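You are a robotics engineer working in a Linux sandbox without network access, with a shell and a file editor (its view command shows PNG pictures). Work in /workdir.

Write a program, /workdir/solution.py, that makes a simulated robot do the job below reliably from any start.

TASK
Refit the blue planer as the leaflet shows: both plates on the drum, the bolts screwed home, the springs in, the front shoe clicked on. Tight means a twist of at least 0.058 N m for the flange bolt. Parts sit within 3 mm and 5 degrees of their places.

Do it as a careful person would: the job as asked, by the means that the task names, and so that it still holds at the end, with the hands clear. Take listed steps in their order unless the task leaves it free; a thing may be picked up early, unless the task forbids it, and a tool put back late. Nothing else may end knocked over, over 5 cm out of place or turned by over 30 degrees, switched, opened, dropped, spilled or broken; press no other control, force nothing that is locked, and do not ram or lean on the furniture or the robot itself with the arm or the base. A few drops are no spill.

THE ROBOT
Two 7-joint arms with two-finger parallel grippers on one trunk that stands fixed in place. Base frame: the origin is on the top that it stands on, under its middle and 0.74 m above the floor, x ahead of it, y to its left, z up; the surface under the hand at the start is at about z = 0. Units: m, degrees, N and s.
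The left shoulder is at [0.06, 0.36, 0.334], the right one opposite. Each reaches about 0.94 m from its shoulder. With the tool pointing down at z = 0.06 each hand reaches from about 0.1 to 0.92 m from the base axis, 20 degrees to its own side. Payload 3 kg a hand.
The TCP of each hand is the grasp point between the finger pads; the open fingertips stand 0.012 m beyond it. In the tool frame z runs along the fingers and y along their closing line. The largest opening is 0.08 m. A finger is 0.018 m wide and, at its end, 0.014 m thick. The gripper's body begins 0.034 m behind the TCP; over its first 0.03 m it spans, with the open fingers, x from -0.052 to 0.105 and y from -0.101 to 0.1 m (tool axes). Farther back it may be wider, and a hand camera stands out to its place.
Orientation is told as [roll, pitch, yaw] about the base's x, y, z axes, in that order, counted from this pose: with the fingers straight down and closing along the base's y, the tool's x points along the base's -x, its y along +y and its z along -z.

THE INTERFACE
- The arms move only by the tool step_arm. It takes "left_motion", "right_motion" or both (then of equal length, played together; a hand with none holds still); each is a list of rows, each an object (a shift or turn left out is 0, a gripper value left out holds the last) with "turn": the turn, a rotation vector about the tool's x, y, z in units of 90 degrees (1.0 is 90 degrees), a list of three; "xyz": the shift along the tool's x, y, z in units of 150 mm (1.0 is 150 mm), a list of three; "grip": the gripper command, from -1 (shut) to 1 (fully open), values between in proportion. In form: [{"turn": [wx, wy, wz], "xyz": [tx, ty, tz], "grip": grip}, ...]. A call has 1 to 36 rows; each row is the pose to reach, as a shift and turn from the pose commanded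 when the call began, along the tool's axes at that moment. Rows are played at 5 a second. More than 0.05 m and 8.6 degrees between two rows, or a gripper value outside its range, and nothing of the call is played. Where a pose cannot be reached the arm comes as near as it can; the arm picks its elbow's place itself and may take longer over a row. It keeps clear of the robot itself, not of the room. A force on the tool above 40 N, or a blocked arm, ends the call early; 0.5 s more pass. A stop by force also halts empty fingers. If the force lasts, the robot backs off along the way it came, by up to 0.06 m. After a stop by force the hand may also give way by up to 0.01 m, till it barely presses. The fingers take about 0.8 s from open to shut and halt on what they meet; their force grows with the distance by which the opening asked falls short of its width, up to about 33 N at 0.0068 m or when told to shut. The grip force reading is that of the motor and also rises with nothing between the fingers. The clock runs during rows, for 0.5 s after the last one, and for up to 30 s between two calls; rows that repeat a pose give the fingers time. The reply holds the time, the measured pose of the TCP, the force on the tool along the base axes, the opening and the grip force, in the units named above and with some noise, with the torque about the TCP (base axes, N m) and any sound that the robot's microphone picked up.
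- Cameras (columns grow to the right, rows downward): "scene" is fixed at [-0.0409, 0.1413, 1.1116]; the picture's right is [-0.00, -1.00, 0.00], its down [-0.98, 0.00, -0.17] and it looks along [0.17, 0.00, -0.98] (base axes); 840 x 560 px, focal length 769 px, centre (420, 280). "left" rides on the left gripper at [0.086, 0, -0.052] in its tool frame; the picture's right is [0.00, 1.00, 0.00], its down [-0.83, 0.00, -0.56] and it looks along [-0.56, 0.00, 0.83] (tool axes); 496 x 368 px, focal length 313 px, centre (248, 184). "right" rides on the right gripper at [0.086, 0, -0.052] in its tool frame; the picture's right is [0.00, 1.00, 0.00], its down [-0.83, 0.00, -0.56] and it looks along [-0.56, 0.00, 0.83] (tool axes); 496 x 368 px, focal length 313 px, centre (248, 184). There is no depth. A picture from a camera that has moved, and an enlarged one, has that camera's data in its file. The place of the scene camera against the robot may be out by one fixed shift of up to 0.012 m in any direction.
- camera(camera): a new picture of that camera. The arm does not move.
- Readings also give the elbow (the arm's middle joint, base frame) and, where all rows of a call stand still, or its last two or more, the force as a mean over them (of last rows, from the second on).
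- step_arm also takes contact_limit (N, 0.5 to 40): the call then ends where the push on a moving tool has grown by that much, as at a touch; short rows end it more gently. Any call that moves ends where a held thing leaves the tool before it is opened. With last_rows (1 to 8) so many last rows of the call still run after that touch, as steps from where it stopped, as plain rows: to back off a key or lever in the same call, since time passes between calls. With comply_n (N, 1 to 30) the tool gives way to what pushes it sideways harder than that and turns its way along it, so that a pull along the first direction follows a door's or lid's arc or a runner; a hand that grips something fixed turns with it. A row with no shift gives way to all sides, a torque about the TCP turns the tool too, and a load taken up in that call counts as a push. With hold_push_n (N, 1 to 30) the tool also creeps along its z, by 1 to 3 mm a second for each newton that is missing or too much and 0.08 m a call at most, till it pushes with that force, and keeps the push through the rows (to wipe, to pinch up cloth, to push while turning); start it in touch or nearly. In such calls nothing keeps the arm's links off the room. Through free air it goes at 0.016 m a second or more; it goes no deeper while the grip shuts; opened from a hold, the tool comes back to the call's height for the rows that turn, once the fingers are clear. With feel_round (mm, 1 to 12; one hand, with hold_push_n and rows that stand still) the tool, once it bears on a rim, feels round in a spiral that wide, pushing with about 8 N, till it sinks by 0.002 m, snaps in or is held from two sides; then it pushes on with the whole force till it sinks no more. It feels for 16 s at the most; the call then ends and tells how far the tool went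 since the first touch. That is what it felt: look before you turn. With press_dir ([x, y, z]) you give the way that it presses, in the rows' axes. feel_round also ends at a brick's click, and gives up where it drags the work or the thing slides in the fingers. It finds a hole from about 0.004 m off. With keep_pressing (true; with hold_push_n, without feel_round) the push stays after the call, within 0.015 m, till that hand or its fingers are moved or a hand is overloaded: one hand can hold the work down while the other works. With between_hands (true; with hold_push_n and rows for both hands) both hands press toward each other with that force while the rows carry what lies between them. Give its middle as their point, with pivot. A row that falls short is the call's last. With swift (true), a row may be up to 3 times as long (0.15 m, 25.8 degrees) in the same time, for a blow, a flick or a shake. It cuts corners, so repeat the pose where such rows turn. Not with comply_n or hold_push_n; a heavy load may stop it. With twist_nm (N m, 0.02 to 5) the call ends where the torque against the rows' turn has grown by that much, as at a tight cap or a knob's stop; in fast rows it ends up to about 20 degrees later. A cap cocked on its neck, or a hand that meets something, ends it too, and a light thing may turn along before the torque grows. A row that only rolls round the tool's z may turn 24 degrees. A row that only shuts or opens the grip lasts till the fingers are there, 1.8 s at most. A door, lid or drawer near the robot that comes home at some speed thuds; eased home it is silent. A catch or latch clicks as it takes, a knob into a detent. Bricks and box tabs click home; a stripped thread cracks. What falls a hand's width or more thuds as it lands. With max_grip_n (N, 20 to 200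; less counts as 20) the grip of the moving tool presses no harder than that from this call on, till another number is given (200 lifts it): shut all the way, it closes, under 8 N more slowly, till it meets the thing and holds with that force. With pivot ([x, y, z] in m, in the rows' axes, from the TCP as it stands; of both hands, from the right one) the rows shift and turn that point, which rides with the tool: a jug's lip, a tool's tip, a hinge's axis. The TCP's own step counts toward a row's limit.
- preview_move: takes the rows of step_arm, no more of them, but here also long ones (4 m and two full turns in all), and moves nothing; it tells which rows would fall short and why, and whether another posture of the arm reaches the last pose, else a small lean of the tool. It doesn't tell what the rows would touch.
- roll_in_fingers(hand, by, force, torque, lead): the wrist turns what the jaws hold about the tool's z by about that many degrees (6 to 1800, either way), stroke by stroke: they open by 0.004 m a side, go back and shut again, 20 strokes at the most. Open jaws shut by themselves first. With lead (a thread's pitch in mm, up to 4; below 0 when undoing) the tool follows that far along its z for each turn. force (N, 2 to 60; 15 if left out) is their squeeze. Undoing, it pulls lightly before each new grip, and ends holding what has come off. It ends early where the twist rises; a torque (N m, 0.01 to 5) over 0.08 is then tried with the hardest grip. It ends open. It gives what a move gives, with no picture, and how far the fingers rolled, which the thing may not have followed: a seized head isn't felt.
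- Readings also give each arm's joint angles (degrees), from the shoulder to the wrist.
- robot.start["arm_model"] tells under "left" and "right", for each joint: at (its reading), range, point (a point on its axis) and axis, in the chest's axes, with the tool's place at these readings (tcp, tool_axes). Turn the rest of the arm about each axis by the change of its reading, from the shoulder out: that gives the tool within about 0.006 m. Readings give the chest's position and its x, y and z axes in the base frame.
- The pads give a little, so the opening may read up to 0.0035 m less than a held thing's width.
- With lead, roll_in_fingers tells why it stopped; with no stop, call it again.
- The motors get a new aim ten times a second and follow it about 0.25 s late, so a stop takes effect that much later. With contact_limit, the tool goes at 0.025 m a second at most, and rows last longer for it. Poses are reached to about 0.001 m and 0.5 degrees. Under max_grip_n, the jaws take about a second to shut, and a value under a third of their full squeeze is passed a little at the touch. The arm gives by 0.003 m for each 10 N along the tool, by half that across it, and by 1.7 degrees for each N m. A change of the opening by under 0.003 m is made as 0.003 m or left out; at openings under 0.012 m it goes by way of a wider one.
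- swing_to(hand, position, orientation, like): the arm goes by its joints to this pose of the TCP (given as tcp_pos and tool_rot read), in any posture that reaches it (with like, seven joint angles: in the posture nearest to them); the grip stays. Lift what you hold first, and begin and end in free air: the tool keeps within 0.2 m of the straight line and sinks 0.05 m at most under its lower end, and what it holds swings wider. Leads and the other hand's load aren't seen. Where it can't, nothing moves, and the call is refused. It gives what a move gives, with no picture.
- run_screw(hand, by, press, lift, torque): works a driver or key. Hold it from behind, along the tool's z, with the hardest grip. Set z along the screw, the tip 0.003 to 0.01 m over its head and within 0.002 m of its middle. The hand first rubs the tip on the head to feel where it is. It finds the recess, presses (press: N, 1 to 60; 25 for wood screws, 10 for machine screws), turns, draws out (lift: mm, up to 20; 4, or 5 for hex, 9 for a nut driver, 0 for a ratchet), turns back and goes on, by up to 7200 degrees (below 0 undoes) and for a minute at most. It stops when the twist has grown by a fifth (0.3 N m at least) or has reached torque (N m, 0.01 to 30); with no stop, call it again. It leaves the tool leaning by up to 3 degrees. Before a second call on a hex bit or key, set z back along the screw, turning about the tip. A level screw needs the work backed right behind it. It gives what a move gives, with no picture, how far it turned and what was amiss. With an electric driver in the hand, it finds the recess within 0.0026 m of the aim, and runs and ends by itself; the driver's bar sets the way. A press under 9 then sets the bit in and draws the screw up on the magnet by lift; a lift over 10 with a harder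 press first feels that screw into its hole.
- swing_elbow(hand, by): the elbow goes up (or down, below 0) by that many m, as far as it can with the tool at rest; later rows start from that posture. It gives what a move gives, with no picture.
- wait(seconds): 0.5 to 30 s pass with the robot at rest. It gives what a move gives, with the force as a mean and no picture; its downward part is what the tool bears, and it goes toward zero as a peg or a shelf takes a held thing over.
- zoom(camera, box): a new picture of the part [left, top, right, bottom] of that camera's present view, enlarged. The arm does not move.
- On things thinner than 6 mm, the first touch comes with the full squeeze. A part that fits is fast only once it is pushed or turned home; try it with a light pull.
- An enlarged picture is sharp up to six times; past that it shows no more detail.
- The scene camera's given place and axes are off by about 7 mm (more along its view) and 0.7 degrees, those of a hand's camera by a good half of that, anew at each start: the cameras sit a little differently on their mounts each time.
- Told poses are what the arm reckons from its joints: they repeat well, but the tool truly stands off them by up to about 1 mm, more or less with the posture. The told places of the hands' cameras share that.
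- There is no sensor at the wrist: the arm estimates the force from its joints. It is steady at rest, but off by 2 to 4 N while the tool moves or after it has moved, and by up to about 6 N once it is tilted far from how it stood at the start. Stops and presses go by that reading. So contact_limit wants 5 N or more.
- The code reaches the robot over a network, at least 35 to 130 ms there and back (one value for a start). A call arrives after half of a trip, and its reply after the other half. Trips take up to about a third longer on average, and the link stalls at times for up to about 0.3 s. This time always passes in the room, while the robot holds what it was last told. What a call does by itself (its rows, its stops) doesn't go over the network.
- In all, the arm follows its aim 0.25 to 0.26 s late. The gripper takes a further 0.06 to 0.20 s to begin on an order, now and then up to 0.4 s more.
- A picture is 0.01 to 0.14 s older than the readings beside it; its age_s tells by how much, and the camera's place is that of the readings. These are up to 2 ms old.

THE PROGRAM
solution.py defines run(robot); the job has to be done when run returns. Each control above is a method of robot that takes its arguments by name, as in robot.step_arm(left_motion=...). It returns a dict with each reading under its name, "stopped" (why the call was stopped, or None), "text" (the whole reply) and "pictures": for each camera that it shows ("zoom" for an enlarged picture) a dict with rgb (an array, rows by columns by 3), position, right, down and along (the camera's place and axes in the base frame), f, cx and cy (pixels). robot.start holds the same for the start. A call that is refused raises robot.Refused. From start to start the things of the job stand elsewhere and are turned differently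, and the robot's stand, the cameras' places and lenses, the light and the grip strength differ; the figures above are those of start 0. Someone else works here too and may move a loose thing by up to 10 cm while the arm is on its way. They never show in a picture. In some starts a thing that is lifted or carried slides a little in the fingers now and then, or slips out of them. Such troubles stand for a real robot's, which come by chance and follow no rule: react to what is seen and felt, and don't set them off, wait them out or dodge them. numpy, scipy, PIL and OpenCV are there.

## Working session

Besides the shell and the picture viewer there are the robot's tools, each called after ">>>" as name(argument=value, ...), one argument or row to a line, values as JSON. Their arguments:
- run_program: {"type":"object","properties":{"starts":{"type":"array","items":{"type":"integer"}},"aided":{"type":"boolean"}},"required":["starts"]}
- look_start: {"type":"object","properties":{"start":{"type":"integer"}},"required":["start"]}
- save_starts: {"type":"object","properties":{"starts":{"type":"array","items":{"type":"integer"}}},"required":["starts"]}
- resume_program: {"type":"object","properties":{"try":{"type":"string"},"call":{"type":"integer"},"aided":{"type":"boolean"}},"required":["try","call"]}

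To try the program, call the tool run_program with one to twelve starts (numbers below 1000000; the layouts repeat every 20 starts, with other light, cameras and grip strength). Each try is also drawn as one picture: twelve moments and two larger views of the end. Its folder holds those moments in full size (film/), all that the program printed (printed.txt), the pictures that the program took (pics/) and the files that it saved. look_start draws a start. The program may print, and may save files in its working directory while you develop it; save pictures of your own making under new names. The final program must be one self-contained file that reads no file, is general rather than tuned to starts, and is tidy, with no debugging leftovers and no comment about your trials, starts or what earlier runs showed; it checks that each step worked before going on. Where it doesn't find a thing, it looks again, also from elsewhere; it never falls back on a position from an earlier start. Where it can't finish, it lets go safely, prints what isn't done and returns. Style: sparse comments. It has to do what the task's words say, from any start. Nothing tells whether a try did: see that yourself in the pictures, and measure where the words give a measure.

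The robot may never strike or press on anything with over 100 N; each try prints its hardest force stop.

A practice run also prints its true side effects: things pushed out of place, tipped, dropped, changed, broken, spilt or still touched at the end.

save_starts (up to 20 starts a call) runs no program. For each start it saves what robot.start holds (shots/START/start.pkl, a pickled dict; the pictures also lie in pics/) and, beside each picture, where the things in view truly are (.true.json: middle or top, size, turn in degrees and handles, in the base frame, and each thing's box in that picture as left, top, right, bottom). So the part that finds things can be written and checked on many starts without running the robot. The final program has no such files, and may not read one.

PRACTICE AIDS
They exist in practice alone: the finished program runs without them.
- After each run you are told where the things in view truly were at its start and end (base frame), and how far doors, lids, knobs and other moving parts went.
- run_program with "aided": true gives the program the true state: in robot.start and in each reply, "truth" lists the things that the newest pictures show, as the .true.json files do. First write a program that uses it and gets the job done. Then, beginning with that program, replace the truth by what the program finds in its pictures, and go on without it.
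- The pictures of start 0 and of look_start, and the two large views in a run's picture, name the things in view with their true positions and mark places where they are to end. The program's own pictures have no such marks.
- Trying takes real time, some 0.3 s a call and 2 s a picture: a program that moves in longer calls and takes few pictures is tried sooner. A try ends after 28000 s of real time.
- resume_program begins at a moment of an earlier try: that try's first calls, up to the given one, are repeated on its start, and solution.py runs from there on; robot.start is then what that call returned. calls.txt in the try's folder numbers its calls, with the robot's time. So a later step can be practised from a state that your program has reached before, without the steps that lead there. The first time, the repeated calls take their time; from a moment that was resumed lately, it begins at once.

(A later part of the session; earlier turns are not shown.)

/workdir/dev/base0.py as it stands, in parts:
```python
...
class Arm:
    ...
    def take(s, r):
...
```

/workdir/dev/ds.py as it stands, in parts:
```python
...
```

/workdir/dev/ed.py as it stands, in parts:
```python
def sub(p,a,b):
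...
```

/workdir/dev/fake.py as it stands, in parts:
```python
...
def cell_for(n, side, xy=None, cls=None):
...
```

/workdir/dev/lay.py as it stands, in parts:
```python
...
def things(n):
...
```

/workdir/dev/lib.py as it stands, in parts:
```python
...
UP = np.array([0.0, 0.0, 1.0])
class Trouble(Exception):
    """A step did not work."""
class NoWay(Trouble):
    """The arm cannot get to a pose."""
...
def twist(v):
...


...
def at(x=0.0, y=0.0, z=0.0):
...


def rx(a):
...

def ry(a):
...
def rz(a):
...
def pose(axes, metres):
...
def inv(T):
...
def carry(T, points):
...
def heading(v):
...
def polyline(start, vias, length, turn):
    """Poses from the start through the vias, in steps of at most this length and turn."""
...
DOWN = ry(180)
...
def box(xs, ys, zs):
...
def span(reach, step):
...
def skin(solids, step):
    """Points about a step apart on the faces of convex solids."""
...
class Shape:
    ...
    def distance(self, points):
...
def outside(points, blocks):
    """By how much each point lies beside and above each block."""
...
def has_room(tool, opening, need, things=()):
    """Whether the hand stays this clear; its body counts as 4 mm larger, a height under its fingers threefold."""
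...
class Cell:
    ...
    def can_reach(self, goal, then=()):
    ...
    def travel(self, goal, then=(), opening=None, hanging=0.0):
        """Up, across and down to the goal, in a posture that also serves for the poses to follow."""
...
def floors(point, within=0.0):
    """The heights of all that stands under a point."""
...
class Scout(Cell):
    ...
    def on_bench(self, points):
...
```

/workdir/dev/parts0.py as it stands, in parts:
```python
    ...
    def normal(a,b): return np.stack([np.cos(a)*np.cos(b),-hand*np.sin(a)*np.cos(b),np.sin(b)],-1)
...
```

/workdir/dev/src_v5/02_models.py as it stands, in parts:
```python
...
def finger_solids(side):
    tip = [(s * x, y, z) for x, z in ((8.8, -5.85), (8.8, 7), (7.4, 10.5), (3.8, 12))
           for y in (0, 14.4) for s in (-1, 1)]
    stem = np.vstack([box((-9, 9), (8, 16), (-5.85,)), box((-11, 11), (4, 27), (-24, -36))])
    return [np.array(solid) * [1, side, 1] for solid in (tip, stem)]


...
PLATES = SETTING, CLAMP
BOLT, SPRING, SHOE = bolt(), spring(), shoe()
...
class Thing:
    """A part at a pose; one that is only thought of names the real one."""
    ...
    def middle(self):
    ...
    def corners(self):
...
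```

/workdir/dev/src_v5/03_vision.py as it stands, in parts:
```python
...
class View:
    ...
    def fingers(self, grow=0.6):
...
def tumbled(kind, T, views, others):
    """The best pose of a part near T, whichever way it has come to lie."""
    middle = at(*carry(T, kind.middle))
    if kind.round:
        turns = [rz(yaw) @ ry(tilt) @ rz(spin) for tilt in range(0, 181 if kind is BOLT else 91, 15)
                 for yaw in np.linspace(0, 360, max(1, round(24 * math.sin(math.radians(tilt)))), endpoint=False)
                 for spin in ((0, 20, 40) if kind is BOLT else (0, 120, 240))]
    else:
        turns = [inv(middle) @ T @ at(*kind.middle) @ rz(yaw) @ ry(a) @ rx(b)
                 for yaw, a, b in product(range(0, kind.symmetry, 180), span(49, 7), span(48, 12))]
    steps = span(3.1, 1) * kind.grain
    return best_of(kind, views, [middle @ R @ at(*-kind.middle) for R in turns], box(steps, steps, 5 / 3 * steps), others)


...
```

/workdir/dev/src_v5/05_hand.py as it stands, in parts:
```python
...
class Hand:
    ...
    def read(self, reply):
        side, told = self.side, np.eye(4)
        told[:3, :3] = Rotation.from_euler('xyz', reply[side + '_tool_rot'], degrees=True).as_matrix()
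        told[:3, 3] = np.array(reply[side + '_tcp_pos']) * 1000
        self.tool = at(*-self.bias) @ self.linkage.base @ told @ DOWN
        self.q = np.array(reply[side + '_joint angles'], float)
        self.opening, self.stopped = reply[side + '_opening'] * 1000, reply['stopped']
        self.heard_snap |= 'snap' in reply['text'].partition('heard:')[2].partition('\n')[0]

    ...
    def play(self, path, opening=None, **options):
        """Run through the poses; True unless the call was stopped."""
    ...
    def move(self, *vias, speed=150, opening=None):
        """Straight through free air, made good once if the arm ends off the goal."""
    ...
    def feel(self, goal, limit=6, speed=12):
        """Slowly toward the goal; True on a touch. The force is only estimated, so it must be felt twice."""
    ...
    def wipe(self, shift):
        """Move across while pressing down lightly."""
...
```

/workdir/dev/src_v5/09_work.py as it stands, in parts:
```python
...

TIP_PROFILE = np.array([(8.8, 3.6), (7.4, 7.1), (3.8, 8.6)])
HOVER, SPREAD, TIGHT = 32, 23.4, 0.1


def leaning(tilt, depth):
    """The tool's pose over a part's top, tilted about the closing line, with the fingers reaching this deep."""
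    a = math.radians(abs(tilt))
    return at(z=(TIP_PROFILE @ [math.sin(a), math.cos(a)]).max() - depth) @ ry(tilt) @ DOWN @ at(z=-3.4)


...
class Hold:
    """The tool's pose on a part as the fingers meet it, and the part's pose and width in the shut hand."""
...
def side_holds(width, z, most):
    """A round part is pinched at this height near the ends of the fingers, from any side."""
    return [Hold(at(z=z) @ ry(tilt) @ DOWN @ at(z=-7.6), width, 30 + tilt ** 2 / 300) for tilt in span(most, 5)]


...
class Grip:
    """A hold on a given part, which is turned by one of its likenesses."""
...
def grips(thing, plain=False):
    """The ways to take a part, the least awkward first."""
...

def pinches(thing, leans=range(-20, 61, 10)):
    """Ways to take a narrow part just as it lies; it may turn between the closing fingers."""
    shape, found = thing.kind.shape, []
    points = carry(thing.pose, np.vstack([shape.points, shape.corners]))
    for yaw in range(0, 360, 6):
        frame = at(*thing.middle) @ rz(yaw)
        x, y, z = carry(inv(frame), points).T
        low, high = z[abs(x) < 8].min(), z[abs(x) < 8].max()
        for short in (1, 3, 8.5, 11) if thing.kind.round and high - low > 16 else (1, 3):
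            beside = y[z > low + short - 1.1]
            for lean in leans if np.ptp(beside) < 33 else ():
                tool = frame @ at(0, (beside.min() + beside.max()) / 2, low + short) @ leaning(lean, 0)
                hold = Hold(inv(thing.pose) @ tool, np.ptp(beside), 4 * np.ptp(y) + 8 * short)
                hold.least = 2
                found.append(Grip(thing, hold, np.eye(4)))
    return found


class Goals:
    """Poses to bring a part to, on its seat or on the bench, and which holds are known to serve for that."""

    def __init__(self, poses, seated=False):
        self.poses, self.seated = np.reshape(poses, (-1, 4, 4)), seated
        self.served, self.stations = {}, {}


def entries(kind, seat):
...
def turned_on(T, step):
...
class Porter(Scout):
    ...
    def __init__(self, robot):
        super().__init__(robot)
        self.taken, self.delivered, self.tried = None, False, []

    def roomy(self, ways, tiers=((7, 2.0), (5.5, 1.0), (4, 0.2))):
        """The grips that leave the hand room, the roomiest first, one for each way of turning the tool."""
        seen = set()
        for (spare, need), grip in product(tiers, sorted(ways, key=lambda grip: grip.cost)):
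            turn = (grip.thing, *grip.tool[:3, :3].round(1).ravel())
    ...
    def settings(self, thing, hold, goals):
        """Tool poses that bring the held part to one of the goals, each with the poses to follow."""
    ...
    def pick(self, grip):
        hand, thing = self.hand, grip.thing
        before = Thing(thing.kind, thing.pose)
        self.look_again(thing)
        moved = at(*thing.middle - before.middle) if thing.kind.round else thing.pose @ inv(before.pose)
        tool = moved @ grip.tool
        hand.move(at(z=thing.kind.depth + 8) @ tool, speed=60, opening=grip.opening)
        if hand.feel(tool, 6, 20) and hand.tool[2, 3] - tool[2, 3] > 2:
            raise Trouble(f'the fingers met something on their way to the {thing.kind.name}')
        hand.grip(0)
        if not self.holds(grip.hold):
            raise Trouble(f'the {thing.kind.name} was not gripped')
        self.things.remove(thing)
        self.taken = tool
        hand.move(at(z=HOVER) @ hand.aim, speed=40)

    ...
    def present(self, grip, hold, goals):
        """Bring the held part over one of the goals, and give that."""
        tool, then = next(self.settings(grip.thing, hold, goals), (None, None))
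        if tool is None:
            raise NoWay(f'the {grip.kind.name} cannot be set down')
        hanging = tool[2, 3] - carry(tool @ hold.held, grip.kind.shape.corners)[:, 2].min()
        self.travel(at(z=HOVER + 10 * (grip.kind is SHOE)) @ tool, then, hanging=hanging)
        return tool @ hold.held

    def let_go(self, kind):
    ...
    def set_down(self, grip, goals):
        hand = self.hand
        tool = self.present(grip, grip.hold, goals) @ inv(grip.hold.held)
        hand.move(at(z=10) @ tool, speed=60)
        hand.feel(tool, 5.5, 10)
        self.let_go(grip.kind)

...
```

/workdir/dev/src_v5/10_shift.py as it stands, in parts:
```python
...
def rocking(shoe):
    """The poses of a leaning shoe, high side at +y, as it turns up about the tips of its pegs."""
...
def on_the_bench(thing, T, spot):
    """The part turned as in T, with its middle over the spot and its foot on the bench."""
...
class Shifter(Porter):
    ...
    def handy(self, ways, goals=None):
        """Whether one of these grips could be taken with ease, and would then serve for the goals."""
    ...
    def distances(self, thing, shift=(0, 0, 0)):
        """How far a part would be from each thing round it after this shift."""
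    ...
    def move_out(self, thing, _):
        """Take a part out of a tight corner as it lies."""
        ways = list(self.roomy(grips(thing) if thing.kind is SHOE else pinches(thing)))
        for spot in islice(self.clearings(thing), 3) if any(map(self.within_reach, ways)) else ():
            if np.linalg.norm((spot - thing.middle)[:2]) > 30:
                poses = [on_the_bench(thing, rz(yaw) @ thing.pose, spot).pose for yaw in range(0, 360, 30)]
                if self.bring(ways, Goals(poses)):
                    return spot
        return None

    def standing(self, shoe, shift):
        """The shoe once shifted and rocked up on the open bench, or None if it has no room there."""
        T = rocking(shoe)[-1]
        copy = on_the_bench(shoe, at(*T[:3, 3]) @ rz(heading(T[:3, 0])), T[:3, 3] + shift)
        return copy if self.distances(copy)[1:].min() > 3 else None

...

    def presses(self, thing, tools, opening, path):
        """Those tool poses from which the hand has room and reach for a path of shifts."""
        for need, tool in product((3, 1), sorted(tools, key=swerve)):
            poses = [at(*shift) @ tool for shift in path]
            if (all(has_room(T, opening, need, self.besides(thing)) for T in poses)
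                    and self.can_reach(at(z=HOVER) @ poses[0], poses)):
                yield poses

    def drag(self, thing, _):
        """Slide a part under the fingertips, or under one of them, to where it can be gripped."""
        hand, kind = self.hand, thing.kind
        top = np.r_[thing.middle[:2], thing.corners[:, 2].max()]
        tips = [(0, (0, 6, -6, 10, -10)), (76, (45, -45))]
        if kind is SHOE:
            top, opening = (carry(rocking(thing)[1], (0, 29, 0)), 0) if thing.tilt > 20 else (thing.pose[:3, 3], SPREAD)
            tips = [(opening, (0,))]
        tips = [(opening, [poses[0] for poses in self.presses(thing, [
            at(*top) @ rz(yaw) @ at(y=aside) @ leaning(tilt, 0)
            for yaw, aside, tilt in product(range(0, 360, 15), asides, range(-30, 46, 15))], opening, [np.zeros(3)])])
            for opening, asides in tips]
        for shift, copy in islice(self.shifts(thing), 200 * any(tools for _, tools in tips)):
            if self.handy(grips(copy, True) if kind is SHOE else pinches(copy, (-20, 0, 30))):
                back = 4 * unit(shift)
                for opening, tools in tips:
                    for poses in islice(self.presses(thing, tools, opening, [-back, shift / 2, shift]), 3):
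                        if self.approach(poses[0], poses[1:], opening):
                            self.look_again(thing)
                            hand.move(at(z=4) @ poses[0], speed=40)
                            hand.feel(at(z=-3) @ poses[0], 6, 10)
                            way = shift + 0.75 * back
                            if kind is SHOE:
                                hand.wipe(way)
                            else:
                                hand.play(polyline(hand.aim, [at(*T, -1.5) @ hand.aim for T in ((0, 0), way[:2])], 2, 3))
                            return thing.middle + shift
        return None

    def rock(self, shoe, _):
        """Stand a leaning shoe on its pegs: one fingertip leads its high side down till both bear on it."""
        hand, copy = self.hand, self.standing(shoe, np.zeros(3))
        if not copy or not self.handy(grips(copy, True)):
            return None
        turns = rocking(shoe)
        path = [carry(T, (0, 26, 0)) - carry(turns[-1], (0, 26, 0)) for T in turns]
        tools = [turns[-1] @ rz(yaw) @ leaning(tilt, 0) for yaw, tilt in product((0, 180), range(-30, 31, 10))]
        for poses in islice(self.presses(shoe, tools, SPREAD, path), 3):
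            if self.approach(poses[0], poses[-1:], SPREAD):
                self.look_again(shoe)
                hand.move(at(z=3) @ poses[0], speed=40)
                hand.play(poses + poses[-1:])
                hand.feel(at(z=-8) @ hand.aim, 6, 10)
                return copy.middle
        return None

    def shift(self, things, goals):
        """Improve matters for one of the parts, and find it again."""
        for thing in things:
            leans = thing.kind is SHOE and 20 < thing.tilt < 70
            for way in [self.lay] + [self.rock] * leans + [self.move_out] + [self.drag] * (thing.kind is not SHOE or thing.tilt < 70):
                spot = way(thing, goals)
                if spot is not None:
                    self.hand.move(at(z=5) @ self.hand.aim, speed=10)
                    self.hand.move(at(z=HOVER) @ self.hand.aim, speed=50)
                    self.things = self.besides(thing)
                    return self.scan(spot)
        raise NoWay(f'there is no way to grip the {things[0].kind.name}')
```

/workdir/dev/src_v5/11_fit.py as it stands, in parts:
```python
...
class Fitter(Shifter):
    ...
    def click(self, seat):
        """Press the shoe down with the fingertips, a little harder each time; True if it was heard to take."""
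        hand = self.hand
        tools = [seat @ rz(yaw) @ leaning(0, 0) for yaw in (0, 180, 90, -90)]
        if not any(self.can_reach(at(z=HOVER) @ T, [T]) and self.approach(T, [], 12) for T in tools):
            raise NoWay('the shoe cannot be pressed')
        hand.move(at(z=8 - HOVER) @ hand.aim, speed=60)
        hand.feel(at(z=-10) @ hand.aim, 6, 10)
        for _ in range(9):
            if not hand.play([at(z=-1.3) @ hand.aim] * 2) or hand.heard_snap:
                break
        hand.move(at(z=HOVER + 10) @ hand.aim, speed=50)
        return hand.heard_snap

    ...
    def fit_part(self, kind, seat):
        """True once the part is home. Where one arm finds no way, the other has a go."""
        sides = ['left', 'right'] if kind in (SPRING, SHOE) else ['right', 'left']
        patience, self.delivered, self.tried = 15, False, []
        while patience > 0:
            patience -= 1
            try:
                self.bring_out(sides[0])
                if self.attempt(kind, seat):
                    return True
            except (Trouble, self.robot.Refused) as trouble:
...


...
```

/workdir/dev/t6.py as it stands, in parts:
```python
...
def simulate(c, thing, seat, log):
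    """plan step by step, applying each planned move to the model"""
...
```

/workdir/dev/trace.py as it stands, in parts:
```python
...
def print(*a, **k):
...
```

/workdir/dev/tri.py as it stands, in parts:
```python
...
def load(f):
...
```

>>> resume_program(
  try="049_start16",
  call=461,
)

```text
start 16: the program ran to its end; ended at 710 s after 10 calls; force stops 0; side effects: none; picture: runs/052_start16/film.png
truly, at the start (base frame, m): setting plate middle [0.244, 0.1, 0.021], turned -90.0 degrees; drum clamp plate middle [0.244, 0.048, 0.022], turned -90.0 degrees; shoe spring middle [0.223, -0.196, 0.014], turned -80.0 degrees; shoe spring middle [0.263, -0.171, 0.014], turned -90.0 degrees; flange bolt middle [0.231, 0.005, 0.022], turned -90.0 degrees; flange bolt middle [0.261, 0.005, 0.022], turned -90.0 degrees; flange bolt middle [0.246, -0.019, 0.022], turned -90.0 degrees; front shoe middle [0.241, -0.286, 0.018], turned 133.0 degrees; planer leaflet middle [0.619, 0.196, 0.133], turned -94.0 degrees; pivot nut middle [0.377, -0.52, 0.049], turned -90.0 degrees
truly, at the end (base frame, m): setting plate middle [0.377, -0.14, 0.153], turned -90.0 degrees; drum clamp plate middle [0.377, -0.14, 0.156], turned -90.0 degrees; flange bolt middle [0.377, -0.14, 0.16], turned -120.0 degrees; flange bolt middle [0.35, -0.14, 0.16], turned -120.0 degrees; flange bolt middle [0.404, -0.14, 0.16], turned -120.0 degrees; front shoe middle [0.377, -0.196, 0.149], turned -90.0 degrees; pivot nut middle [0.377, -0.52, 0.049], turned -90.0 degrees
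700.2 [ 377.3 -196.2  178.3] [0.1, 2.5, 5.2] [-0.09, -0.08, 0.09] None []
701.3 [ 377.3 -196.1  178.2] [-0.3, 1.4, 8.4] [-0.07, -0.07, 0.09] None []
702.5 [ 377.3 -196.   178.2] [-0.5, 2.2, 10.3] [-0.08, -0.04, 0.09] None []
703.6 [ 377.3 -196.   178.1] [-1.3, 2.8, 12.0] [-0.05, -0.05, 0.08] None []
704.8 [ 377.3 -196.1  178.1] [-1.9, 3.4, 14.1] [-0.02, -0.06, 0.08] None []
705.9 [ 377.3 -196.   178. ] [-0.1, 1.9, 16.9] [-0.06, -0.06, 0.08] None []
707.0 [ 377.3 -196.   178. ] [-0.3, 2.2, 18.5] [-0.02, -0.02, 0.08] None []
708.2 [ 377.3 -196.   177.9] [-1.1, 3.3, 20.5] [-0.04, -0.04, 0.1] None []
709.3 [ 377.  -196.   177.1] [-1.2, 3.2, 21.4] [0.05, 0.03, 0.07] None ['heard: snap']
```

```bash
cd /workdir; for r in runs/04[5-9]_start*; do [ -f $r/trace.txt ] && grep -nE "left the tool|has left the fingers" $r/trace.txt | head -3 | sed -E 's/ +/ /g' | cut -c1-150 | sed "s|^|$(basename $r) |"; done | grep -v "^046" | head -50
```

```text
045_start10 72: 441 pick (grip spring@[-152. -31.1 -137.5] yaw 58 tilt 0 err [-3. 2.6 -0.5] tilt 67 tool [-153.8 -29.3 -123.5 -4. -9.5 -45.8] o 21.0) RAISED Troub
045_start10 73: 441 PRINT Trying again: the left arm was stopped: stopped in row 5 (left hand): the held thing left the tool; the commanded pose is now the measur
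045_start11 15: 127 insert RAISED Trouble the right arm was stopped: stopped in row 9 (right hand): the held thing left the tool; the commanded pose is now the me
045_start11 16: 127 PRINT Trying again: the right arm was stopped: stopped in row 9 (right hand): the held thing left the tool; the commanded pose is now the meas
045_start11 415: 3168 insert RAISED Trouble the left arm was stopped: stopped in row 9 (left hand): the held thing left the tool; the commanded pose is now the me
045_start4 21: 166 pick (grip setting plate@[-133.3 240. -130. ] yaw -0 tilt 0 err [-1.9 -6.3 0.6] tilt 0 tool [-132.7 240. -120.7 0. 10. -0. ] o 31.1) RAISED Tr
045_start4 22: 166 PRINT Trying again: the right arm was stopped: stopped in row 5 (right hand): the held thing left the tool; the commanded pose is now the meas
045_start4 71: 483 insert RAISED Trouble the right arm was stopped: stopped in row 7 (right hand): the held thing left the tool; the commanded pose is now the me
049_start11 24: 153 insert RAISED Trouble the right arm was stopped: stopped in row 9 (right hand): the held thing left the tool; the commanded pose is now the me
049_start11 25: 153 PRINT Setback: the right arm was stopped: stopped in row 9 (right hand): the held thing left the tool; the commanded pose is now the measured 
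049_start16 48: 245 pick (grip bolt@[-145.7 145.2 -129.5] yaw -0 tilt 0 err [-0.9 0.6 0.2] tilt 0 tool [-145.8 145. -113.6 0. 0. -0.1] w 10 o 17.0) RAISED Trouble
049_start16 49: 245 PRINT Setback: the right arm was stopped: stopped in row 5 (right hand): the held thing left the tool; the commanded pose is now the measured 
049_start4 31: 202 pick (grip clamp plate@[-133.7 188.3 -129.5] yaw 0 tilt 0 err [-1.2 17.8 5.3] tilt 25 tool [-133.7 188.1 -121.1 0. -0. 0.1] w 27 o 32.6) RAISE
049_start4 32: 202 PRINT Setback: the right arm was stopped: stopped in row 5 (right hand): the held thing left the tool; the commanded pose is now the measured 
```

```bash
cd /workdir; cat dev/t6.py dev/fake.py; cat dev/pv.py
```

```text
# offline planning on the drop dataset: t6.py [kind] 
from fake import *
from ds import cases, odd, KINDS
import sys
class Done(Exception): pass
def simulate(c, thing, seat, log):
    """plan step by step, applying each planned move to the model"""
    kind = thing.kind
    for step in range(5):
        goals = entries(kind, seat); t0 = time.time(); got = {}
        def approach(tool, then, opening):
            f = sys._getframe(1); got.update(name=f.f_code.co_name, tool=tool, loc=dict(f.f_locals)); raise Done
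        c.approach = approach
        try: c.bring(c.roomy(grips(thing)), goals); c.shift([thing], goals)
        except NoWay: log.append('NOWAY[%.0f]' % (time.time() - t0)); return False
        except Done: pass
        L, lean = got['loc'], angle(got['tool'][:3, 2], -UP) * np.sign(got['tool'][2, 0])
        if got['name'] == 'bring':
            tool, _ = next(c.settings(thing, L['grip'].hold, L['goals']))
            part = Thing(kind, tool @ L['grip'].hold.held)
            txt = '%+.0f>%+.0f' % (lean, angle(tool[:3, 2], -UP) * np.sign(tool[2, 0]))
            if L['goals'].seated: log.append('seat %s o%.1f[%.0f]' % (txt, L['grip'].opening - L['grip'].hold.width, time.time() - t0)); return True
            rest = next((r for r, ts in STANDS[kind].items() if any(abs(abs(t) - part.tilt) < 1 for t in ts)), part.tilt)
            z = part.pose[:3, 2]; yaw = heading(z) if 1 < part.tilt < 179 and kind not in PLATES else heading(part.pose[:3, 0])
            new = Thing(kind, on_the_bench(thing, rz(yaw) @ ry(rest), part.middle).pose)
            log.append('%s %s t%d@%d,%d[%.0f]' % ('lay' if L['grip'].hold.least > 2 else 'out w%.0f' % L['grip'].hold.width, txt, part.tilt, *part.middle[:2], time.time() - t0))
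        else:
            new = Thing(kind, L['copy'].pose); log.append('%s %s[%.0f]' % (got['name'], L.get('shift', np.zeros(3))[:2], time.time() - t0))
        c.things = [t for t in c.things if t is not thing] + [new]; thing = new
    return False
def put(kind, tilt, yaw, xy):
    t = Thing(kind, rz(yaw) @ (rx(42) if tilt == 42 else ry(tilt)))
    p = np.array([*xy, 0.])
    t.pose = at(*(p - t.middle)[:2], floors(p).max() - t.corners[:, 2].min()) @ t.pose
    return t
def trial(n, kind, tilt, yaw, xy):
    k = [i for i, (q, s) in enumerate(SEATS) if q is kind][-1]
    for side in (['left', 'right'] if kind in (SPRING, SHOE) else ['right', 'left']):
        c = cell_for(n, side, cls=Fitter); thing = put(kind, tilt, yaw, xy)
        c.things = [thing] + [Thing(q, s) for q, s in SEATS[:k]] + [Thing(SHOE, at(-133, -89, -111.2))] * (kind is not SHOE and xy != (-130, -57))
        log = []; ok = simulate(c, thing, SEATS[k][1], log)
        print('%2d %-6s t%3d y%4d %-12s %-5s' % (n, kind.name[-6:], tilt, yaw, xy, side), ' | '.join(log), flush=True)
        if ok: return True
if __name__ == '__main__':
    rng = np.random.default_rng(int(sys.argv[2]) if len(sys.argv) > 2 else 0)
    T = dict(bolt=[(BOLT, t, xy) for t, xy in ((180, (-184, 80)), (180, (-119, 64)), (102, (-107, 15)), (180, (-140, 15)), (180, (-225, 149)), (67, (56, -169)), (102, (-96, 92)), (102, (-130, 60)), (102, (-190, 150)), (67, (-120, 170)))],
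             spring=[(SPRING, t, xy) for t, xy in ((90, (-72, -47)), (90, (-195, -17)), (90, (-18, -297)), (90, (148, -60)), (90, (221, -214)), (90, (-112, 56)), (0, (-78, -45)), (0, (-67, -41)), (90, (-37, -259)), (0, (-130, -57)), (90, (-130, -57)))],
             other=[(SHOE, 180, (-119, -182)), (SHOE, 180, (-30, -170)), (SHOE, 56, (-119, -182)), (SHOE, 42, (-119, -182)), (SETTING, 0, (-18, 54)), (CLAMP, 0, (-135, 50)), (SETTING, 0, (-190, 200)), (CLAMP, 0, (-20, 100))])
    for kind, tilt, xy in T[sys.argv[1]]:
        trial(int(rng.integers(20)), kind, tilt, int(rng.integers(360)) if xy != (-130, -57) else 0, xy)
from off import *
LAY={0:(144,200),1:(244,200),2:(194,250),3:(244,350),4:(194,250),5:(194,250),6:(244,200),7:(244,200),8:(244,250),9:(244,100),10:(194,200),11:(244,150),12:(194,150),13:(244,300),14:(144,150),15:(244,250),16:(244,100),17:(144,200),18:(244,300),19:(244,100)}
class FR:
    Refused=RuntimeError
    def __init__(s,n): s.start=pickle.load(open(f'/workdir/shots/{n}/start.pkl','rb'))
def cell_for(n, side, xy=None, cls=None):
    c=(cls or Cell)(FR(n)); x0,y0=xy or LAY[n]
    for h in c.hands.values():
        h.rebase(at(x0+133,y0-240,152)); h.q=PARKING[2 if h.side!=side else 0]; h.aim=h.tool=h.linkage.frames(h.q)[2]
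    c.hand=c.hands[side]
    return c
def why(c,q):
    linkage=c.hand.linkage
    column, arm, hand = linkage.balls(q)
    other = next(h for h in c.hands.values() if h is not c.hand)
    others = np.vstack(other.linkage.balls(other.q))
    moving = np.vstack([arm, hand]); local = np.c_[carry(inv(linkage.base), moving[:, :3]), moving[:, 3]]
    free = np.linalg.norm(outside(arm, np.vstack([FIXTURES, KEEP_OUT])).clip(0), axis=0) - arm[:, 3:]
    return dict(q=q.round(),slack=round(linkage.slack(q)),free=round(free.min()),others=round(apart(moving,others)),post=round(apart(local,MAST)),foot=round(over(local,MAST_FOOT)),own=round(apart(moving[7:],column)))
# pv.py cols scale RUN:tagpattern:index[,index] ... : montage of recorded views
from off import *
import re
ims=[]
for a in sys.argv[3:]:
    d,pat,idx=a.split(':'); vs=[v for v in load_run('/workdir/runs/'+d,shared=False) if re.search(pat,v.tag)]
    for i in (map(int,idx.split(',')) if idx else range(len(vs))): ims.append(draw(vs[i],[],1,'%s %d'%(d[4:],i)))
sheet(ims,int(sys.argv[1]),scale=float(sys.argv[2]))
```

```bash
cd /workdir; cat > dev/e1.py <<'EOF'
from ed import sub
sub('src/02_models.py', '''    tip = [(s * x, y, z) for x, z in ((8.8, -5.85), (8.8, 7), (7.4, 10.5), (3.8, 12))
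           for y in (0, 14.4) for s in (-1, 1)]
    stem = np.vstack([box((-9, 9), (8, 16), (-5.85,)), box((-11, 11), (4, 27), (-24, -36))])
    return [np.array(solid) * [1, side, 1] for solid in (tip, stem)]
''', '''    stem = np.vstack([box((-9, 9), (8, 16), (-5.85,)), box((-11, 11), (4, 27), (-24, -36))])
    return [solid * [1, side, 1] for solid in (box((-9, 9), (0, 14.2), (-5.85, 12)), stem)]
''')
sub('src/09_work.py', '''TIP_PROFILE = np.array([(8.8, 3.6), (7.4, 7.1), (3.8, 8.6)])
HOVER, SPREAD, TIGHT = 32, 23.4, 0.1
''', '''HOVER, SPREAD, TIGHT = 32, 23.4, 0.1
# By how much the fingers open beyond a part, and how clear they stay of other things.
ROOM = (7, 2.0), (5.5, 1.0), (4, 0.2)
''')
sub('src/09_work.py', '''(TIP_PROFILE @ [math.sin(a), math.cos(a)]).max() - depth''', '''9 * math.sin(a) + 8.6 * math.cos(a) - depth''')
sub('src/09_work.py', '''    return [Hold(at(z=z) @ ry(tilt) @ DOWN @ at(z=-7.6), width, 30 + tilt ** 2 / 300) for tilt in span(most, 5)]''',
'''    return [Hold(at(z=z) @ ry(tilt) @ DOWN @ at(x, 0, -7.6 - abs(x) / 4), width, 30 + tilt ** 2 / 300 + abs(x))
            for tilt, x in product(span(most, 5), (0, 4, -4))]''')
s = open('src/09_work.py').read()
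a, b = s.index('def pinches('), s.index('class Goals')
s = s[:a] + '''def pinches(thing, leans=range(-20, 61, 10)):
    """Ways to take a part just as it lies, across its narrow way; it may turn between the closing fingers."""
    kind, found, frames = thing.kind, [], [at(*thing.middle) @ rz(yaw) for yaw in range(0, 360, 6)]
    points = carry(thing.pose, np.vstack([kind.shape.points, kind.shape.corners]))
    if not kind.round:
        frame = min((at(*thing.middle) @ rz(yaw) for yaw in range(180)), key=lambda T: np.ptp(points @ T[:3, 1]))
        frames = [T @ rx(roll) @ at(aside) for T, roll, aside in product(turned_on(frame, 180), span(24, 12), span(36, 6))]
    for frame in frames:
        x, y, z = carry(inv(frame), points).T
        heights = z[abs(x) < 8]
        if not len(heights):
            continue
        low, tall = heights.min(), np.ptp(heights)
        for short, lean in product([1, 3] + [tall - 8.5, tall - 6] * int(tall > 16), leans):
            tool = frame @ at(z=low + short) @ leaning(lean, 0)
            local = carry(inv(tool), points)
            between = local[(abs(local[:, 0]) < 11) & (local[:, 2] < 13), 1]
            if short < tall - 1 and len(between) and np.ptp(between) < 70 and local[:, 2].min() > -28:
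                cost = 4 * np.ptp(y) + 8 * short + np.linalg.norm(frame[:3, 3] - thing.middle)
                hold = Hold(inv(thing.pose) @ tool @ at(y=between.min() + np.ptp(between) / 2), np.ptp(between), cost)
                hold.least = 2
                found.append(Grip(thing, hold, np.eye(4)))
    return found


''' + s[b:]
open('src/09_work.py', 'w').write(s)
sub('src/09_work.py', '''self.taken, self.delivered, self.tried = None, False, []

    def roomy(self, ways, tiers=((7, 2.0), (5.5, 1.0), (4, 0.2))):
        """The grips that leave the hand room, the roomiest first, one for each way of turning the tool."""
        seen = set()
        for (spare, need), grip in product(tiers, sorted(ways, key=lambda grip: grip.cost)):''',
'''self.taken, self.delivered, self.tried, self.bumps = None, False, [], 0

    def roomy(self, ways):
        """The grips that leave the hand room, the roomiest first, one for each way of turning the tool."""
        seen = set()
        for (spare, need), grip in product(ROOM[:3 - self.bumps % 3], sorted(ways, key=lambda grip: grip.cost)):''')
sub('src/09_work.py', '''> 2:
            raise Trouble(f'the fingers met something on their way to the {thing.kind.name}')''', '''> 2:
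            self.bumps += 1
            raise Trouble(f'the fingers met something on their way to the {thing.kind.name}')''')
sub('src/09_work.py', '''        tool, then = next(self.settings(grip.thing, hold, goals), (None, None))
        if tool is None:
            raise NoWay(f'the {grip.kind.name} cannot be set down')
        hanging = tool[2, 3] - carry(tool @ hold.held, grip.kind.shape.corners)[:, 2].min()
        self.travel(at(z=HOVER + 10 * (grip.kind is SHOE)) @ tool, then, hanging=hanging)
        return tool @ hold.held
''', '''        for tool, then in islice(self.settings(grip.thing, hold, goals), 6):
            hanging = tool[2, 3] - carry(tool @ hold.held, grip.kind.shape.corners)[:, 2].min()
            with suppress(NoWay):
                self.travel(at(z=HOVER + 10 * (grip.kind is SHOE)) @ tool, then, hanging=hanging)
                return tool @ hold.held
        raise NoWay(f'the {grip.kind.name} cannot be set down')
''')
sub('src/09_work.py', "hand.move(at(z=10) @ tool, speed=60)\n        hand.feel(tool, 5.5, 10)", "hand.move(at(z=16) @ tool, speed=60)\n        hand.feel(tool, 5.5, 10)")
sub('src/03_vision.py', "span(49, 7), span(48, 12))]", "span(49, 7), span(84, 12))]")
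sub('src/05_hand.py', '''        self.opening, self.stopped =''', '''        self.force = self.linkage.base[:3, :3] @ reply[side + '_ft_force']
        self.opening, self.stopped =''')
sub('src/11_fit.py', '''        for _ in range(9):
            if not hand.play([at(z=-1.3) @ hand.aim] * 2) or hand.heard_snap:
                break
''', '''        for _ in range(18):
            step = at(*0.12 * hand.force[:2], -1.3)
            if not hand.play([step @ hand.aim] * 3) or hand.heard_snap or hand.force[2] > 34:
                break
''')
sub('src/11_fit.py', '"""Press the shoe down with the fingertips, a little harder each time; True if it was heard to take."""',
 '"""Press the shoe down ever harder, giving way to side forces; True if it was heard to take."""')
sub('src/11_fit.py', "patience, self.delivered, self.tried = 15, False, []", "patience, self.delivered, self.tried, self.bumps = 15, False, [], 0")
sub('src/10_shift.py', "ways = list(self.roomy(grips(thing) if thing.kind is SHOE else pinches(thing)))", "ways = list(self.roomy(pinches(thing) + (grips(thing) if thing.kind is SHOE else [])))")
s = open('src/10_shift.py').read()
a, b = s.index('    def standing('), s.index('    def presses(')
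s = s[:a] + '''    def shifted(self, thing, shift):
        """A part as it would be after a shift, or None if it has no place there. Flat parts end level on the bench."""
        kind, end = thing.kind, thing.middle + shift
        fall = thing.corners[:, 2].min() - floors(end).max()
        if fall > 40 or not self.on_bench(end[None])[0]:
            return None
        if kind.round:
            copy = Thing(kind, at(*shift[:2], min(0.0, -fall)) @ thing.pose, real=thing)
            return copy if floors(end, -4).max() == floors(end, 4).max() else None
        T = rocking(thing)[-1] if kind is SHOE and thing.tilt < 70 else thing.pose
        over = rx(180 * (kind is SHOE and thing.tilt > 70))
        copy = on_the_bench(thing, rz(heading(T[:3, 0])) @ over, carry(T, kind.middle) + shift)
        return copy if self.distances(copy)[1:].min() > 3 else None

    def shifts(self, thing):
        """Straight free ways along which a part can slide, the shortest first, and the part at their ends."""
        now = self.distances(thing).clip(None, 2.5) - 0.3
        steps, ride = span(100, 5) if thing.kind.round else span(132, 12), 3 * UP * (thing.kind in PLATES)
        for shift in sorted(box(steps, steps, (0,)), key=np.linalg.norm)[1:]:
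            copy = self.shifted(thing, shift)
            if copy and all((self.distances(thing, share * shift + ride) > now).all() for share in np.linspace(1, 0.15, 6)):
                yield shift, copy

''' + s[b:]
open('src/10_shift.py', 'w').write(s)
sub('src/10_shift.py', "self.standing(shoe, np.zeros(3))", "self.shifted(shoe, np.zeros(3))")
sub('src/10_shift.py', '''        top = np.r_[thing.middle[:2], thing.corners[:, 2].max()]
        tips = [(0, (0, 6, -6, 10, -10)), (76, (45, -45))]
        if kind is SHOE:
''', '''        points = carry(thing.pose, kind.shape.points) - thing.middle
        top = thing.middle + UP * points[np.hypot(*points.T[:2]) < kind.width / 2 + 7, 2].max()
        tips = [(0, (0, 6, -6, 10, -10)), (76, (45, -45))]
        if kind is SHOE and thing.tilt < 70:
''')
sub('src/10_shift.py', "if self.handy(grips(copy, True) if kind is SHOE else pinches(copy, (-20, 0, 30))):", "if self.handy(pinches(copy, (-20, 0, 30)) if kind.round else grips(copy, True)):")
sub('src/10_shift.py', '''                            if kind is SHOE:
                                hand.wipe(way)
                            else:
                                hand.play(polyline(hand.aim, [at(*T, -1.5) @ hand.aim for T in ((0, 0), way[:2])], 2, 3))
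''', '''                            if kind.round:
                                hand.play(polyline(hand.aim, [at(*T, -1.5) @ hand.aim for T in ((0, 0), way[:2])], 2, 3))
                            else:
                                hand.wipe(way)
''')
sub('src/10_shift.py', "[self.move_out] + [self.drag] * (thing.kind is not SHOE or thing.tilt < 70):", "[self.move_out, self.drag]:")
EOF
PYTHONPATH=dev python3 dev/e1.py && sed -i 's/; self.force = np.array(reply\[self.side + ._ft_force.\], float)//' dev/trace.py && dev/build.sh dev/rec.py dev/trace.py dev/noscrew.py; cat dev/t7.py
```

```text
built
# coverage of tight spots: t7.py kind seed count
from t6 import *
def sample(rng, kind):
    while True:
        tilt = rng.choice({BOLT: (180, 180, 102, 102, 67), SPRING: (0, 90, 90)}[kind])
        xy = (int(rng.uniform(-215, -62)), int(rng.uniform(-10, 230) if kind is BOLT else rng.uniform(-150, 70)))
        yaw = int(rng.integers(360)); t = put(kind, tilt, yaw, xy); P = carry(t.pose, kind.shape.points)
        f = floors(t.middle).max()
        if f < -100 and outside(P, FIXTURES).max(0).min() > -0.3 and floors(t.middle, -3).max() == f and SHOE.shape.distance(carry(inv(at(-133, -89, -111.2)), P)).min() > 0: return tilt, yaw, xy
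if __name__ == '__main__':
  kind = dict(bolt=BOLT, spring=SPRING)[sys.argv[1]]; rng = np.random.default_rng(int(sys.argv[2])); out = dict(grip=0, drag=0, none=0)
  for i in range(int(sys.argv[3])):
    n = int(rng.integers(20)); tilt, yaw, xy = sample(rng, kind); res = 'none'; t0 = time.time(); notes = []
    for mode, side in product(('grip', 'drag'), ('right', 'left') if kind is BOLT else ('left', 'right')):
        c = cell_for(n, side, cls=Fitter); th = put(kind, tilt, yaw, xy); c.things = [th, Thing(SHOE, at(-133, -89, -111.2))]
        if not c.on_bench(th.middle[None])[0]: res = None; break
        def approach(tool, then, opening): notes.append((opening, sys._getframe(1).f_locals['shift'][:2])); raise Done
        c.approach = approach
        if mode == 'grip':
            ways = list(c.roomy(pinches(th))); notes.append(len(ways))
            if any(map(c.within_reach, ways)): res = 'grip'; break
        else:
            try: c.drag(th, None)
            except Done: res = 'drag'; break
    if res: out[res] += 1
    if res and res != 'grip': print(res, n, LAY[n], 't', tilt, 'y', yaw, xy, 'floor', floors(th.middle).max(), notes, '[%.0f]' % (time.time() - t0), flush=True)
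  print(out)
```

```bash
cd /workdir; cat > dev/t14.py <<'EOF'
# planning for dropped plates / shoes in settled poses: t14.py plate|shoe seed count
from t6 import *
from scipy.optimize import minimize
BOLTS = [(-145.7, 145), (-116, 145), (-131, 121)]
def settle(kind, T, others):
    P = skin([kind.shape.corners[:8]], 3.5)
    if kind is SHOE: P = np.vstack([P, kind.shape.corners[8::3]])
    def depth(T):
        p = carry(T, P); d = outside(p, FIXTURES).max(0).min(1)
        for t in others: d = np.minimum(d, t.kind.shape.distance(carry(inv(t.pose), p)))
        return d
    while depth(T).min() > 1: T = at(z=-max(0.5, depth(T).min() * 0.8)) @ T
    com = np.array([0, 0, -kind.height / 2 if kind is not SHOE else -5.5])
    for _ in range(25):
        c = carry(T, com); mv = lambda x: at(*c) @ twist(x * [1, 1, 1, 2, 2, 2]) @ at(*-c) @ T
        def f(x):
            return x[2] + 3 * (depth(mv(x)).clip(None, 0) ** 2).sum() + 0.12 * np.sqrt(x[0] ** 2 + x[1] ** 2 + x[5] ** 2 + 0.01) + 0.01 * x @ x
        r = minimize(f, np.zeros(6), method='BFGS', options=dict(maxiter=25, eps=1e-2)); T = mv(r.x)
        if abs(r.x).max() < 0.1: break
    return T
def case(rng, name):
    if name == 'plate':
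        kind = PLATES[rng.integers(2)]; k = PLATES.index(kind)
        others = [Thing(BOLT, at(*xy, -121)) for xy in BOLTS] + [Thing(CLAMP, at(-133, 188, -128.5))] * (k == 0)
        xy = (rng.uniform(-175, -75), rng.uniform(60, 260)) if rng.random() < 0.75 else (rng.uniform(-30, 30), rng.uniform(-40, 40))
    else:
        kind, k, others = SHOE, 7, []; xy = (rng.uniform(-175, -60), rng.uniform(-150, 0))
    z = 40 if abs(xy[0]) < 45 else -70
    while True:
        T = at(*xy, z) @ rz(rng.normal(0, 40)) @ rx(rng.normal(0, 25 if name == 'plate' else 70)) @ ry(rng.normal(0, 12))
        if outside(carry(T, kind.shape.points), FIXTURES).max(0).min() > 1: break
        xy = (xy[0] - 2, xy[1]); z += 0.5
    others += [Thing(q, s) for q, s in SEATS[:k]]
    return Thing(kind, settle(kind, T, others)), others, k
if __name__ == '__main__':
    rng = np.random.default_rng(int(sys.argv[2])); only = [int(a) for a in sys.argv[4:]]
    for i in range(int(sys.argv[3])):
        n = int(rng.integers(20)); thing, others, k = case(rng, sys.argv[1])
        if only and i not in only: continue
        for side in (['left', 'right'] if thing.kind is SHOE else ['right', 'left']):
            c = cell_for(n, side, cls=Fitter); c.things = [thing] + others; c.unseen = np.zeros((0, 3))
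            log = []; ok = simulate(c, thing, SEATS[k][1], log)
            if not ok or len(log) > 1 or side != 'right' and thing.kind is not SHOE:
                print('%d n%d %s %s yaw %.0f roll %.0f pitch %.0f %s:' % (i, n, thing.kind.name[:5], thing.middle.round(), heading(thing.pose[:3, 0]), np.degrees(np.arctan2(thing.pose[2, 1], thing.pose[2, 2])), np.degrees(np.arcsin(thing.pose[2, 0])), side[0]), ' | '.join(log), flush=True)
            if ok: break
EOF
cd dev; (OMP_NUM_THREADS=1 timeout 550 python3 t14.py plate 0 30 > /tmp/p0.txt 2>&1 &) ; OMP_NUM_THREADS=1 timeout 550 python3 t14.py plate 1 30 > /tmp/p1.txt 2>&1; sleep 5; cat /tmp/p0.txt /tmp/p1.txt | cut -c1-190
```

```text
0 n17 clamp [-171.   64. -150.] yaw -19 roll 0 pitch 0 r: NOWAY[54]
0 n17 clamp [-171.   64. -150.] yaw -19 roll 0 pitch 0 l: NOWAY[55]
4 n7 clamp [-106.  138. -122.] yaw -6 roll 15 pitch -10 r: out w27 -20>-20 t17@-50,380[12] | seat +18>-17 o7.0[0]
5 n7 setti [ -87.  245. -146.] yaw 70 roll 25 pitch -0 r: out w23 +30>+30 t24@-49,380[12] | seat -25>-17 o7.0[0]
9 n12 clamp [-108.  101. -134.] yaw 43 roll 24 pitch 17 r: out w3 +23>+23 t28@-119,449[12] | out w27 -20>-20 t28@-50,309[3] | seat +9>-26 o7.0[0]
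11 n0 setti [-0.  2.  7.] yaw -21 roll 23 pitch -4 r: out w24 +23>+23 t22@19,-250[9] | seat +33>+20 o7.0[1]
16 n1 clamp [-102.   73. -137.] yaw -76 roll 0 pitch 10 r: NOWAY[30]
16 n1 clamp [-102.   73. -137.] yaw -76 roll 0 pitch 10 l: NOWAY[29]
18 n8 setti [-132.  158. -122.] yaw 21 roll -18 pitch -2 r: out w24 +30>+30 t18@-260,-180[15] | out w24 +40>+40 t18@-260,30[8] | seat -22>-43 o7.0[1]
22 n17 clamp [-117.   98. -137.] yaw 13 roll -2 pitch 9 r: NOWAY[15]
22 n17 clamp [-117.   98. -137.] yaw 13 roll -2 pitch 9 l: NOWAY[15]
23 n10 clamp [-174.  214. -138.] yaw 63 roll -0 pitch 18 r: out w28 -23>-23 t17@-120,380[30] | seat -12>-34 o7.0[1]
25 n10 setti [-161.  137. -129.] yaw -52 roll 26 pitch 25 r: out w26 -12>-12 t35@-120,380[15] | seat +35>-17 o7.0[0]
27 n11 setti [ -88.  187. -129.] yaw -83 roll -15 pitch -1 r: out w24 +40>+40 t14@-190,380[10] | seat -20>-26 o5.5[1]
28 n7 setti [-129.  161. -124.] yaw -15 roll -29 pitch -3 r: out w22 -0>-0 t28@-50,380[12] | seat -1>-34 o7.0[1]
1 n5 setti [-171.  212. -146.] yaw 5 roll -1 pitch 7 r: NOWAY[13]
1 n5 setti [-171.  212. -146.] yaw 5 roll -1 pitch 7 l: NOWAY[14]
5 n15 clamp [-122.  153. -123.] yaw 5 roll -43 pitch -5 r: out w28 +26>+26 t43@-260,-180[28] | out w27 +40>+40 t43@-260,29[7] | out w27 +30>+30 t43@-260,-180[11] | out w27 +30>+30 t43@-260,2
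5 n15 clamp [-122.  153. -123.] yaw 5 roll -43 pitch -5 l: out w25 +23>+23 t43@-50,449[13] | seat +33>-20 o7.0[0]
7 n10 clamp [-108.   98. -134.] yaw 43 roll 21 pitch 17 r: out w3 -23>-23 t26@-120,380[13] | lay -13>-25 t15@-120,380[10] | seat +40>+43 o5.5[1]
10 n2 setti [-108.   95. -140.] yaw 32 roll -1 pitch 16 r: drag [-24. -36.][5] | seat -0>-17 o5.5[0]
11 n15 setti [-109.  146. -121.] yaw 35 roll 2 pitch -16 r: out w24 +50>+50 t16@-260,-180[11] | out w24 +40>+40 t16@-260,29[7] | out w24 +30>+30 t16@-260,-179[11] | out w24 +30>+30 t16@-260,
11 n15 setti [-109.  146. -121.] yaw 35 roll 2 pitch -16 l: out w24 +50>+50 t16@-50,450[10] | seat -16>-17 o7.0[0]
12 n5 setti [-155.  260. -137.] yaw 70 roll -4 pitch -20 r: drag [84. 24.][54] | seat -10>-20 o5.5[0]
14 n11 setti [ -91.  206. -129.] yaw -94 roll -10 pitch 6 r: out w24 +50>+50 t11@-190,380[11] | lay -29>-25 t15@-190,380[11] | seat -20>-26 o5.5[1]
16 n17 clamp [15.  7. 10.] yaw -11 roll 5 pitch -5 r: out w27 -16>-16 t7@19,-249[11] | out w28 +16>+16 t7@-49,379[3] | seat -3>-20 o7.0[0]
17 n11 setti [-154.   87. -147.] yaw -3 roll 17 pitch 0 r: out w24 -0>-0 t16@-189,380[12] | seat -13>-34 o7.0[1]
18 n17 clamp [-159.  253. -135.] yaw 38 roll -50 pitch 0 r: drag [96. 72.][72] | seat +30>+34 o5.5[0]
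19 n16 setti [-156.  139. -125.] yaw 66 roll -39 pitch 20 r: out w20 -10>-10 t42@-120,380[9] | seat +43>-17 o7.0[0]
20 n19 clamp [-106.  165. -128.] yaw -26 roll -11 pitch -1 r: out w27 -23>-23 t11@-120,380[10] | seat +11>-17 o7.0[0]
24 n4 clamp [-139.  215. -144.] yaw -11 roll -0 pitch 0 r: NOWAY[20]
24 n4 clamp [-139.  215. -144.] yaw -11 roll -0 pitch 0 l: NOWAY[43]
25 n19 setti [-152.  168. -136.] yaw 3 roll 54 pitch 4 r: out w16 +10>+10 t54@-119,380[9] | seat +54>-17 o7.0[0]
27 n17 clamp [ -97.  166. -131.] yaw -25 roll 2 pitch -1 r: drag [ 36. 132.][9] | seat -0>-17 o5.5[0]
28 n7 clamp [-159.  251. -135.] yaw -8 roll -48 pitch 9 r: out w21 -0>-0 t48@-49,379[12] | seat -18>+34 o7.0[0]
29 n14 clamp [-162.   68. -150.] yaw -25 roll -0 pitch -0 r: NOWAY[19]
```

```bash
cd /workdir; cat > dev/t15.py <<'EOF'
from t14 import *
for seed, idx in ((0, (0, 16, 22)), (1, (1, 24, 29))):
    rng = np.random.default_rng(seed)
    try: C = pickle.load(open('/tmp/cases%d.pkl' % seed, 'rb'))
    except Exception:
        C = []
        for i in range(30):
            n = int(rng.integers(20)); thing, others, k = case(rng, 'plate'); C.append((n, PLATES.index(thing.kind), thing.pose))
        pickle.dump(C, open('/tmp/cases%d.pkl' % seed, 'wb'))
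    for i in idx:
        n, k, T = C[i]; thing = Thing(PLATES[k], T)
        others = [Thing(BOLT, at(*xy, -121)) for xy in BOLTS] + [Thing(CLAMP, at(-133, 188, -128.5))] * (k == 0)
        for side in ('right', 'left'):
            c = cell_for(n, side, cls=Fitter); c.things = [thing] + others; c.unseen = np.zeros((0, 3))
            g = list(c.roomy(grips(thing))); p = list(c.roomy(pinches(thing)))
            points = carry(thing.pose, thing.kind.shape.points) - thing.middle
            top = thing.middle + UP * points[np.hypot(*points.T[:2]) < thing.kind.width / 2 + 7, 2].max()
            tools = [at(*top) @ rz(yaw) @ leaning(tilt, 0) for yaw, tilt in product(range(0, 360, 15), range(-30, 46, 15))]
            room = [T for T in tools if has_room(T, 0, 1, others)]
            reach = [T for T in room if c.can_reach(at(z=HOVER) @ T, [T])]
            sh = list(c.shifts(thing))
            hd = [s[:2] for s, copy in sh[::max(1, len(sh) // 12)] if c.handy(grips(copy, True))]
            print(n, side, thing.middle.round(), 'base', carry(inv(c.hand.linkage.base), thing.middle).round(), 'grips %d/%d pinches %d/%d press %d/%d shifts %d' % (sum(map(c.within_reach, g)), len(g), sum(map(c.within_reach, p)), len(p), len(reach), len(room), len(sh)), 'handy', np.array(hd).tolist(), flush=True)
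EOF
cd dev; OMP_NUM_THREADS=1 timeout 570 python3 t15.py
```

```text
17 right [-171.   64. -150.] base [106.  24.   2.] grips 0/11 pinches 0/13 press 0/64 shifts 80 handy []
17 left [-171.   64. -150.] base [106.  24.   2.] grips 0/11 pinches 0/13 press 0/64 shifts 80 handy []
1 right [-102.   73. -137.] base [275.  33.  15.] grips 0/0 pinches 0/0 press 0/4 shifts 52 handy [[-84.0, -24.0], [-96.0, -48.0], [-108.0, -36.0], [-120.0, -72.0], [-120.0, -96.0], [-108.0, -120.0], [-108.0, -132.0]]
1 left [-102.   73. -137.] base [275.  33.  15.] grips 0/0 pinches 0/0 press 1/4 shifts 52 handy [[-84.0, -24.0], [-96.0, -48.0], [-108.0, -36.0], [-120.0, -48.0], [-120.0, -60.0], [-120.0, -72.0], [-132.0, -60.0], [-120.0, -96.0], [-108.0, -120.0], [-108.0, -132.0]]
17 right [-117.   98. -137.] base [160.  58.  15.] grips 0/0 pinches 0/0 press 0/11 shifts 34 handy []
17 left [-117.   98. -137.] base [160.  58.  15.] grips 0/0 pinches 0/0 press 0/11 shifts 34 handy []
5 right [-171.  212. -146.] base [156. 222.   6.] grips 0/10 pinches 0/14 press 0/2 shifts 19 handy []
5 left [-171.  212. -146.] base [156. 222.   6.] grips 0/10 pinches 0/14 press 0/2 shifts 19 handy []
4 right [-139.  215. -144.] base [188. 225.   8.] grips 0/0 pinches 0/0 press 10/72 shifts 7 handy []
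4 left [-139.  215. -144.] base [188. 225.   8.] grips 0/0 pinches 0/0 press 0/72 shifts 7 handy []
14 right [-162.   68. -150.] base [115. -22.   2.] grips 0/6 pinches 0/12 press 0/45 shifts 56 handy []
14 left [-162.   68. -150.] base [115. -22.   2.] grips 0/6 pinches 0/12 press 0/45 shifts 56 handy []
```

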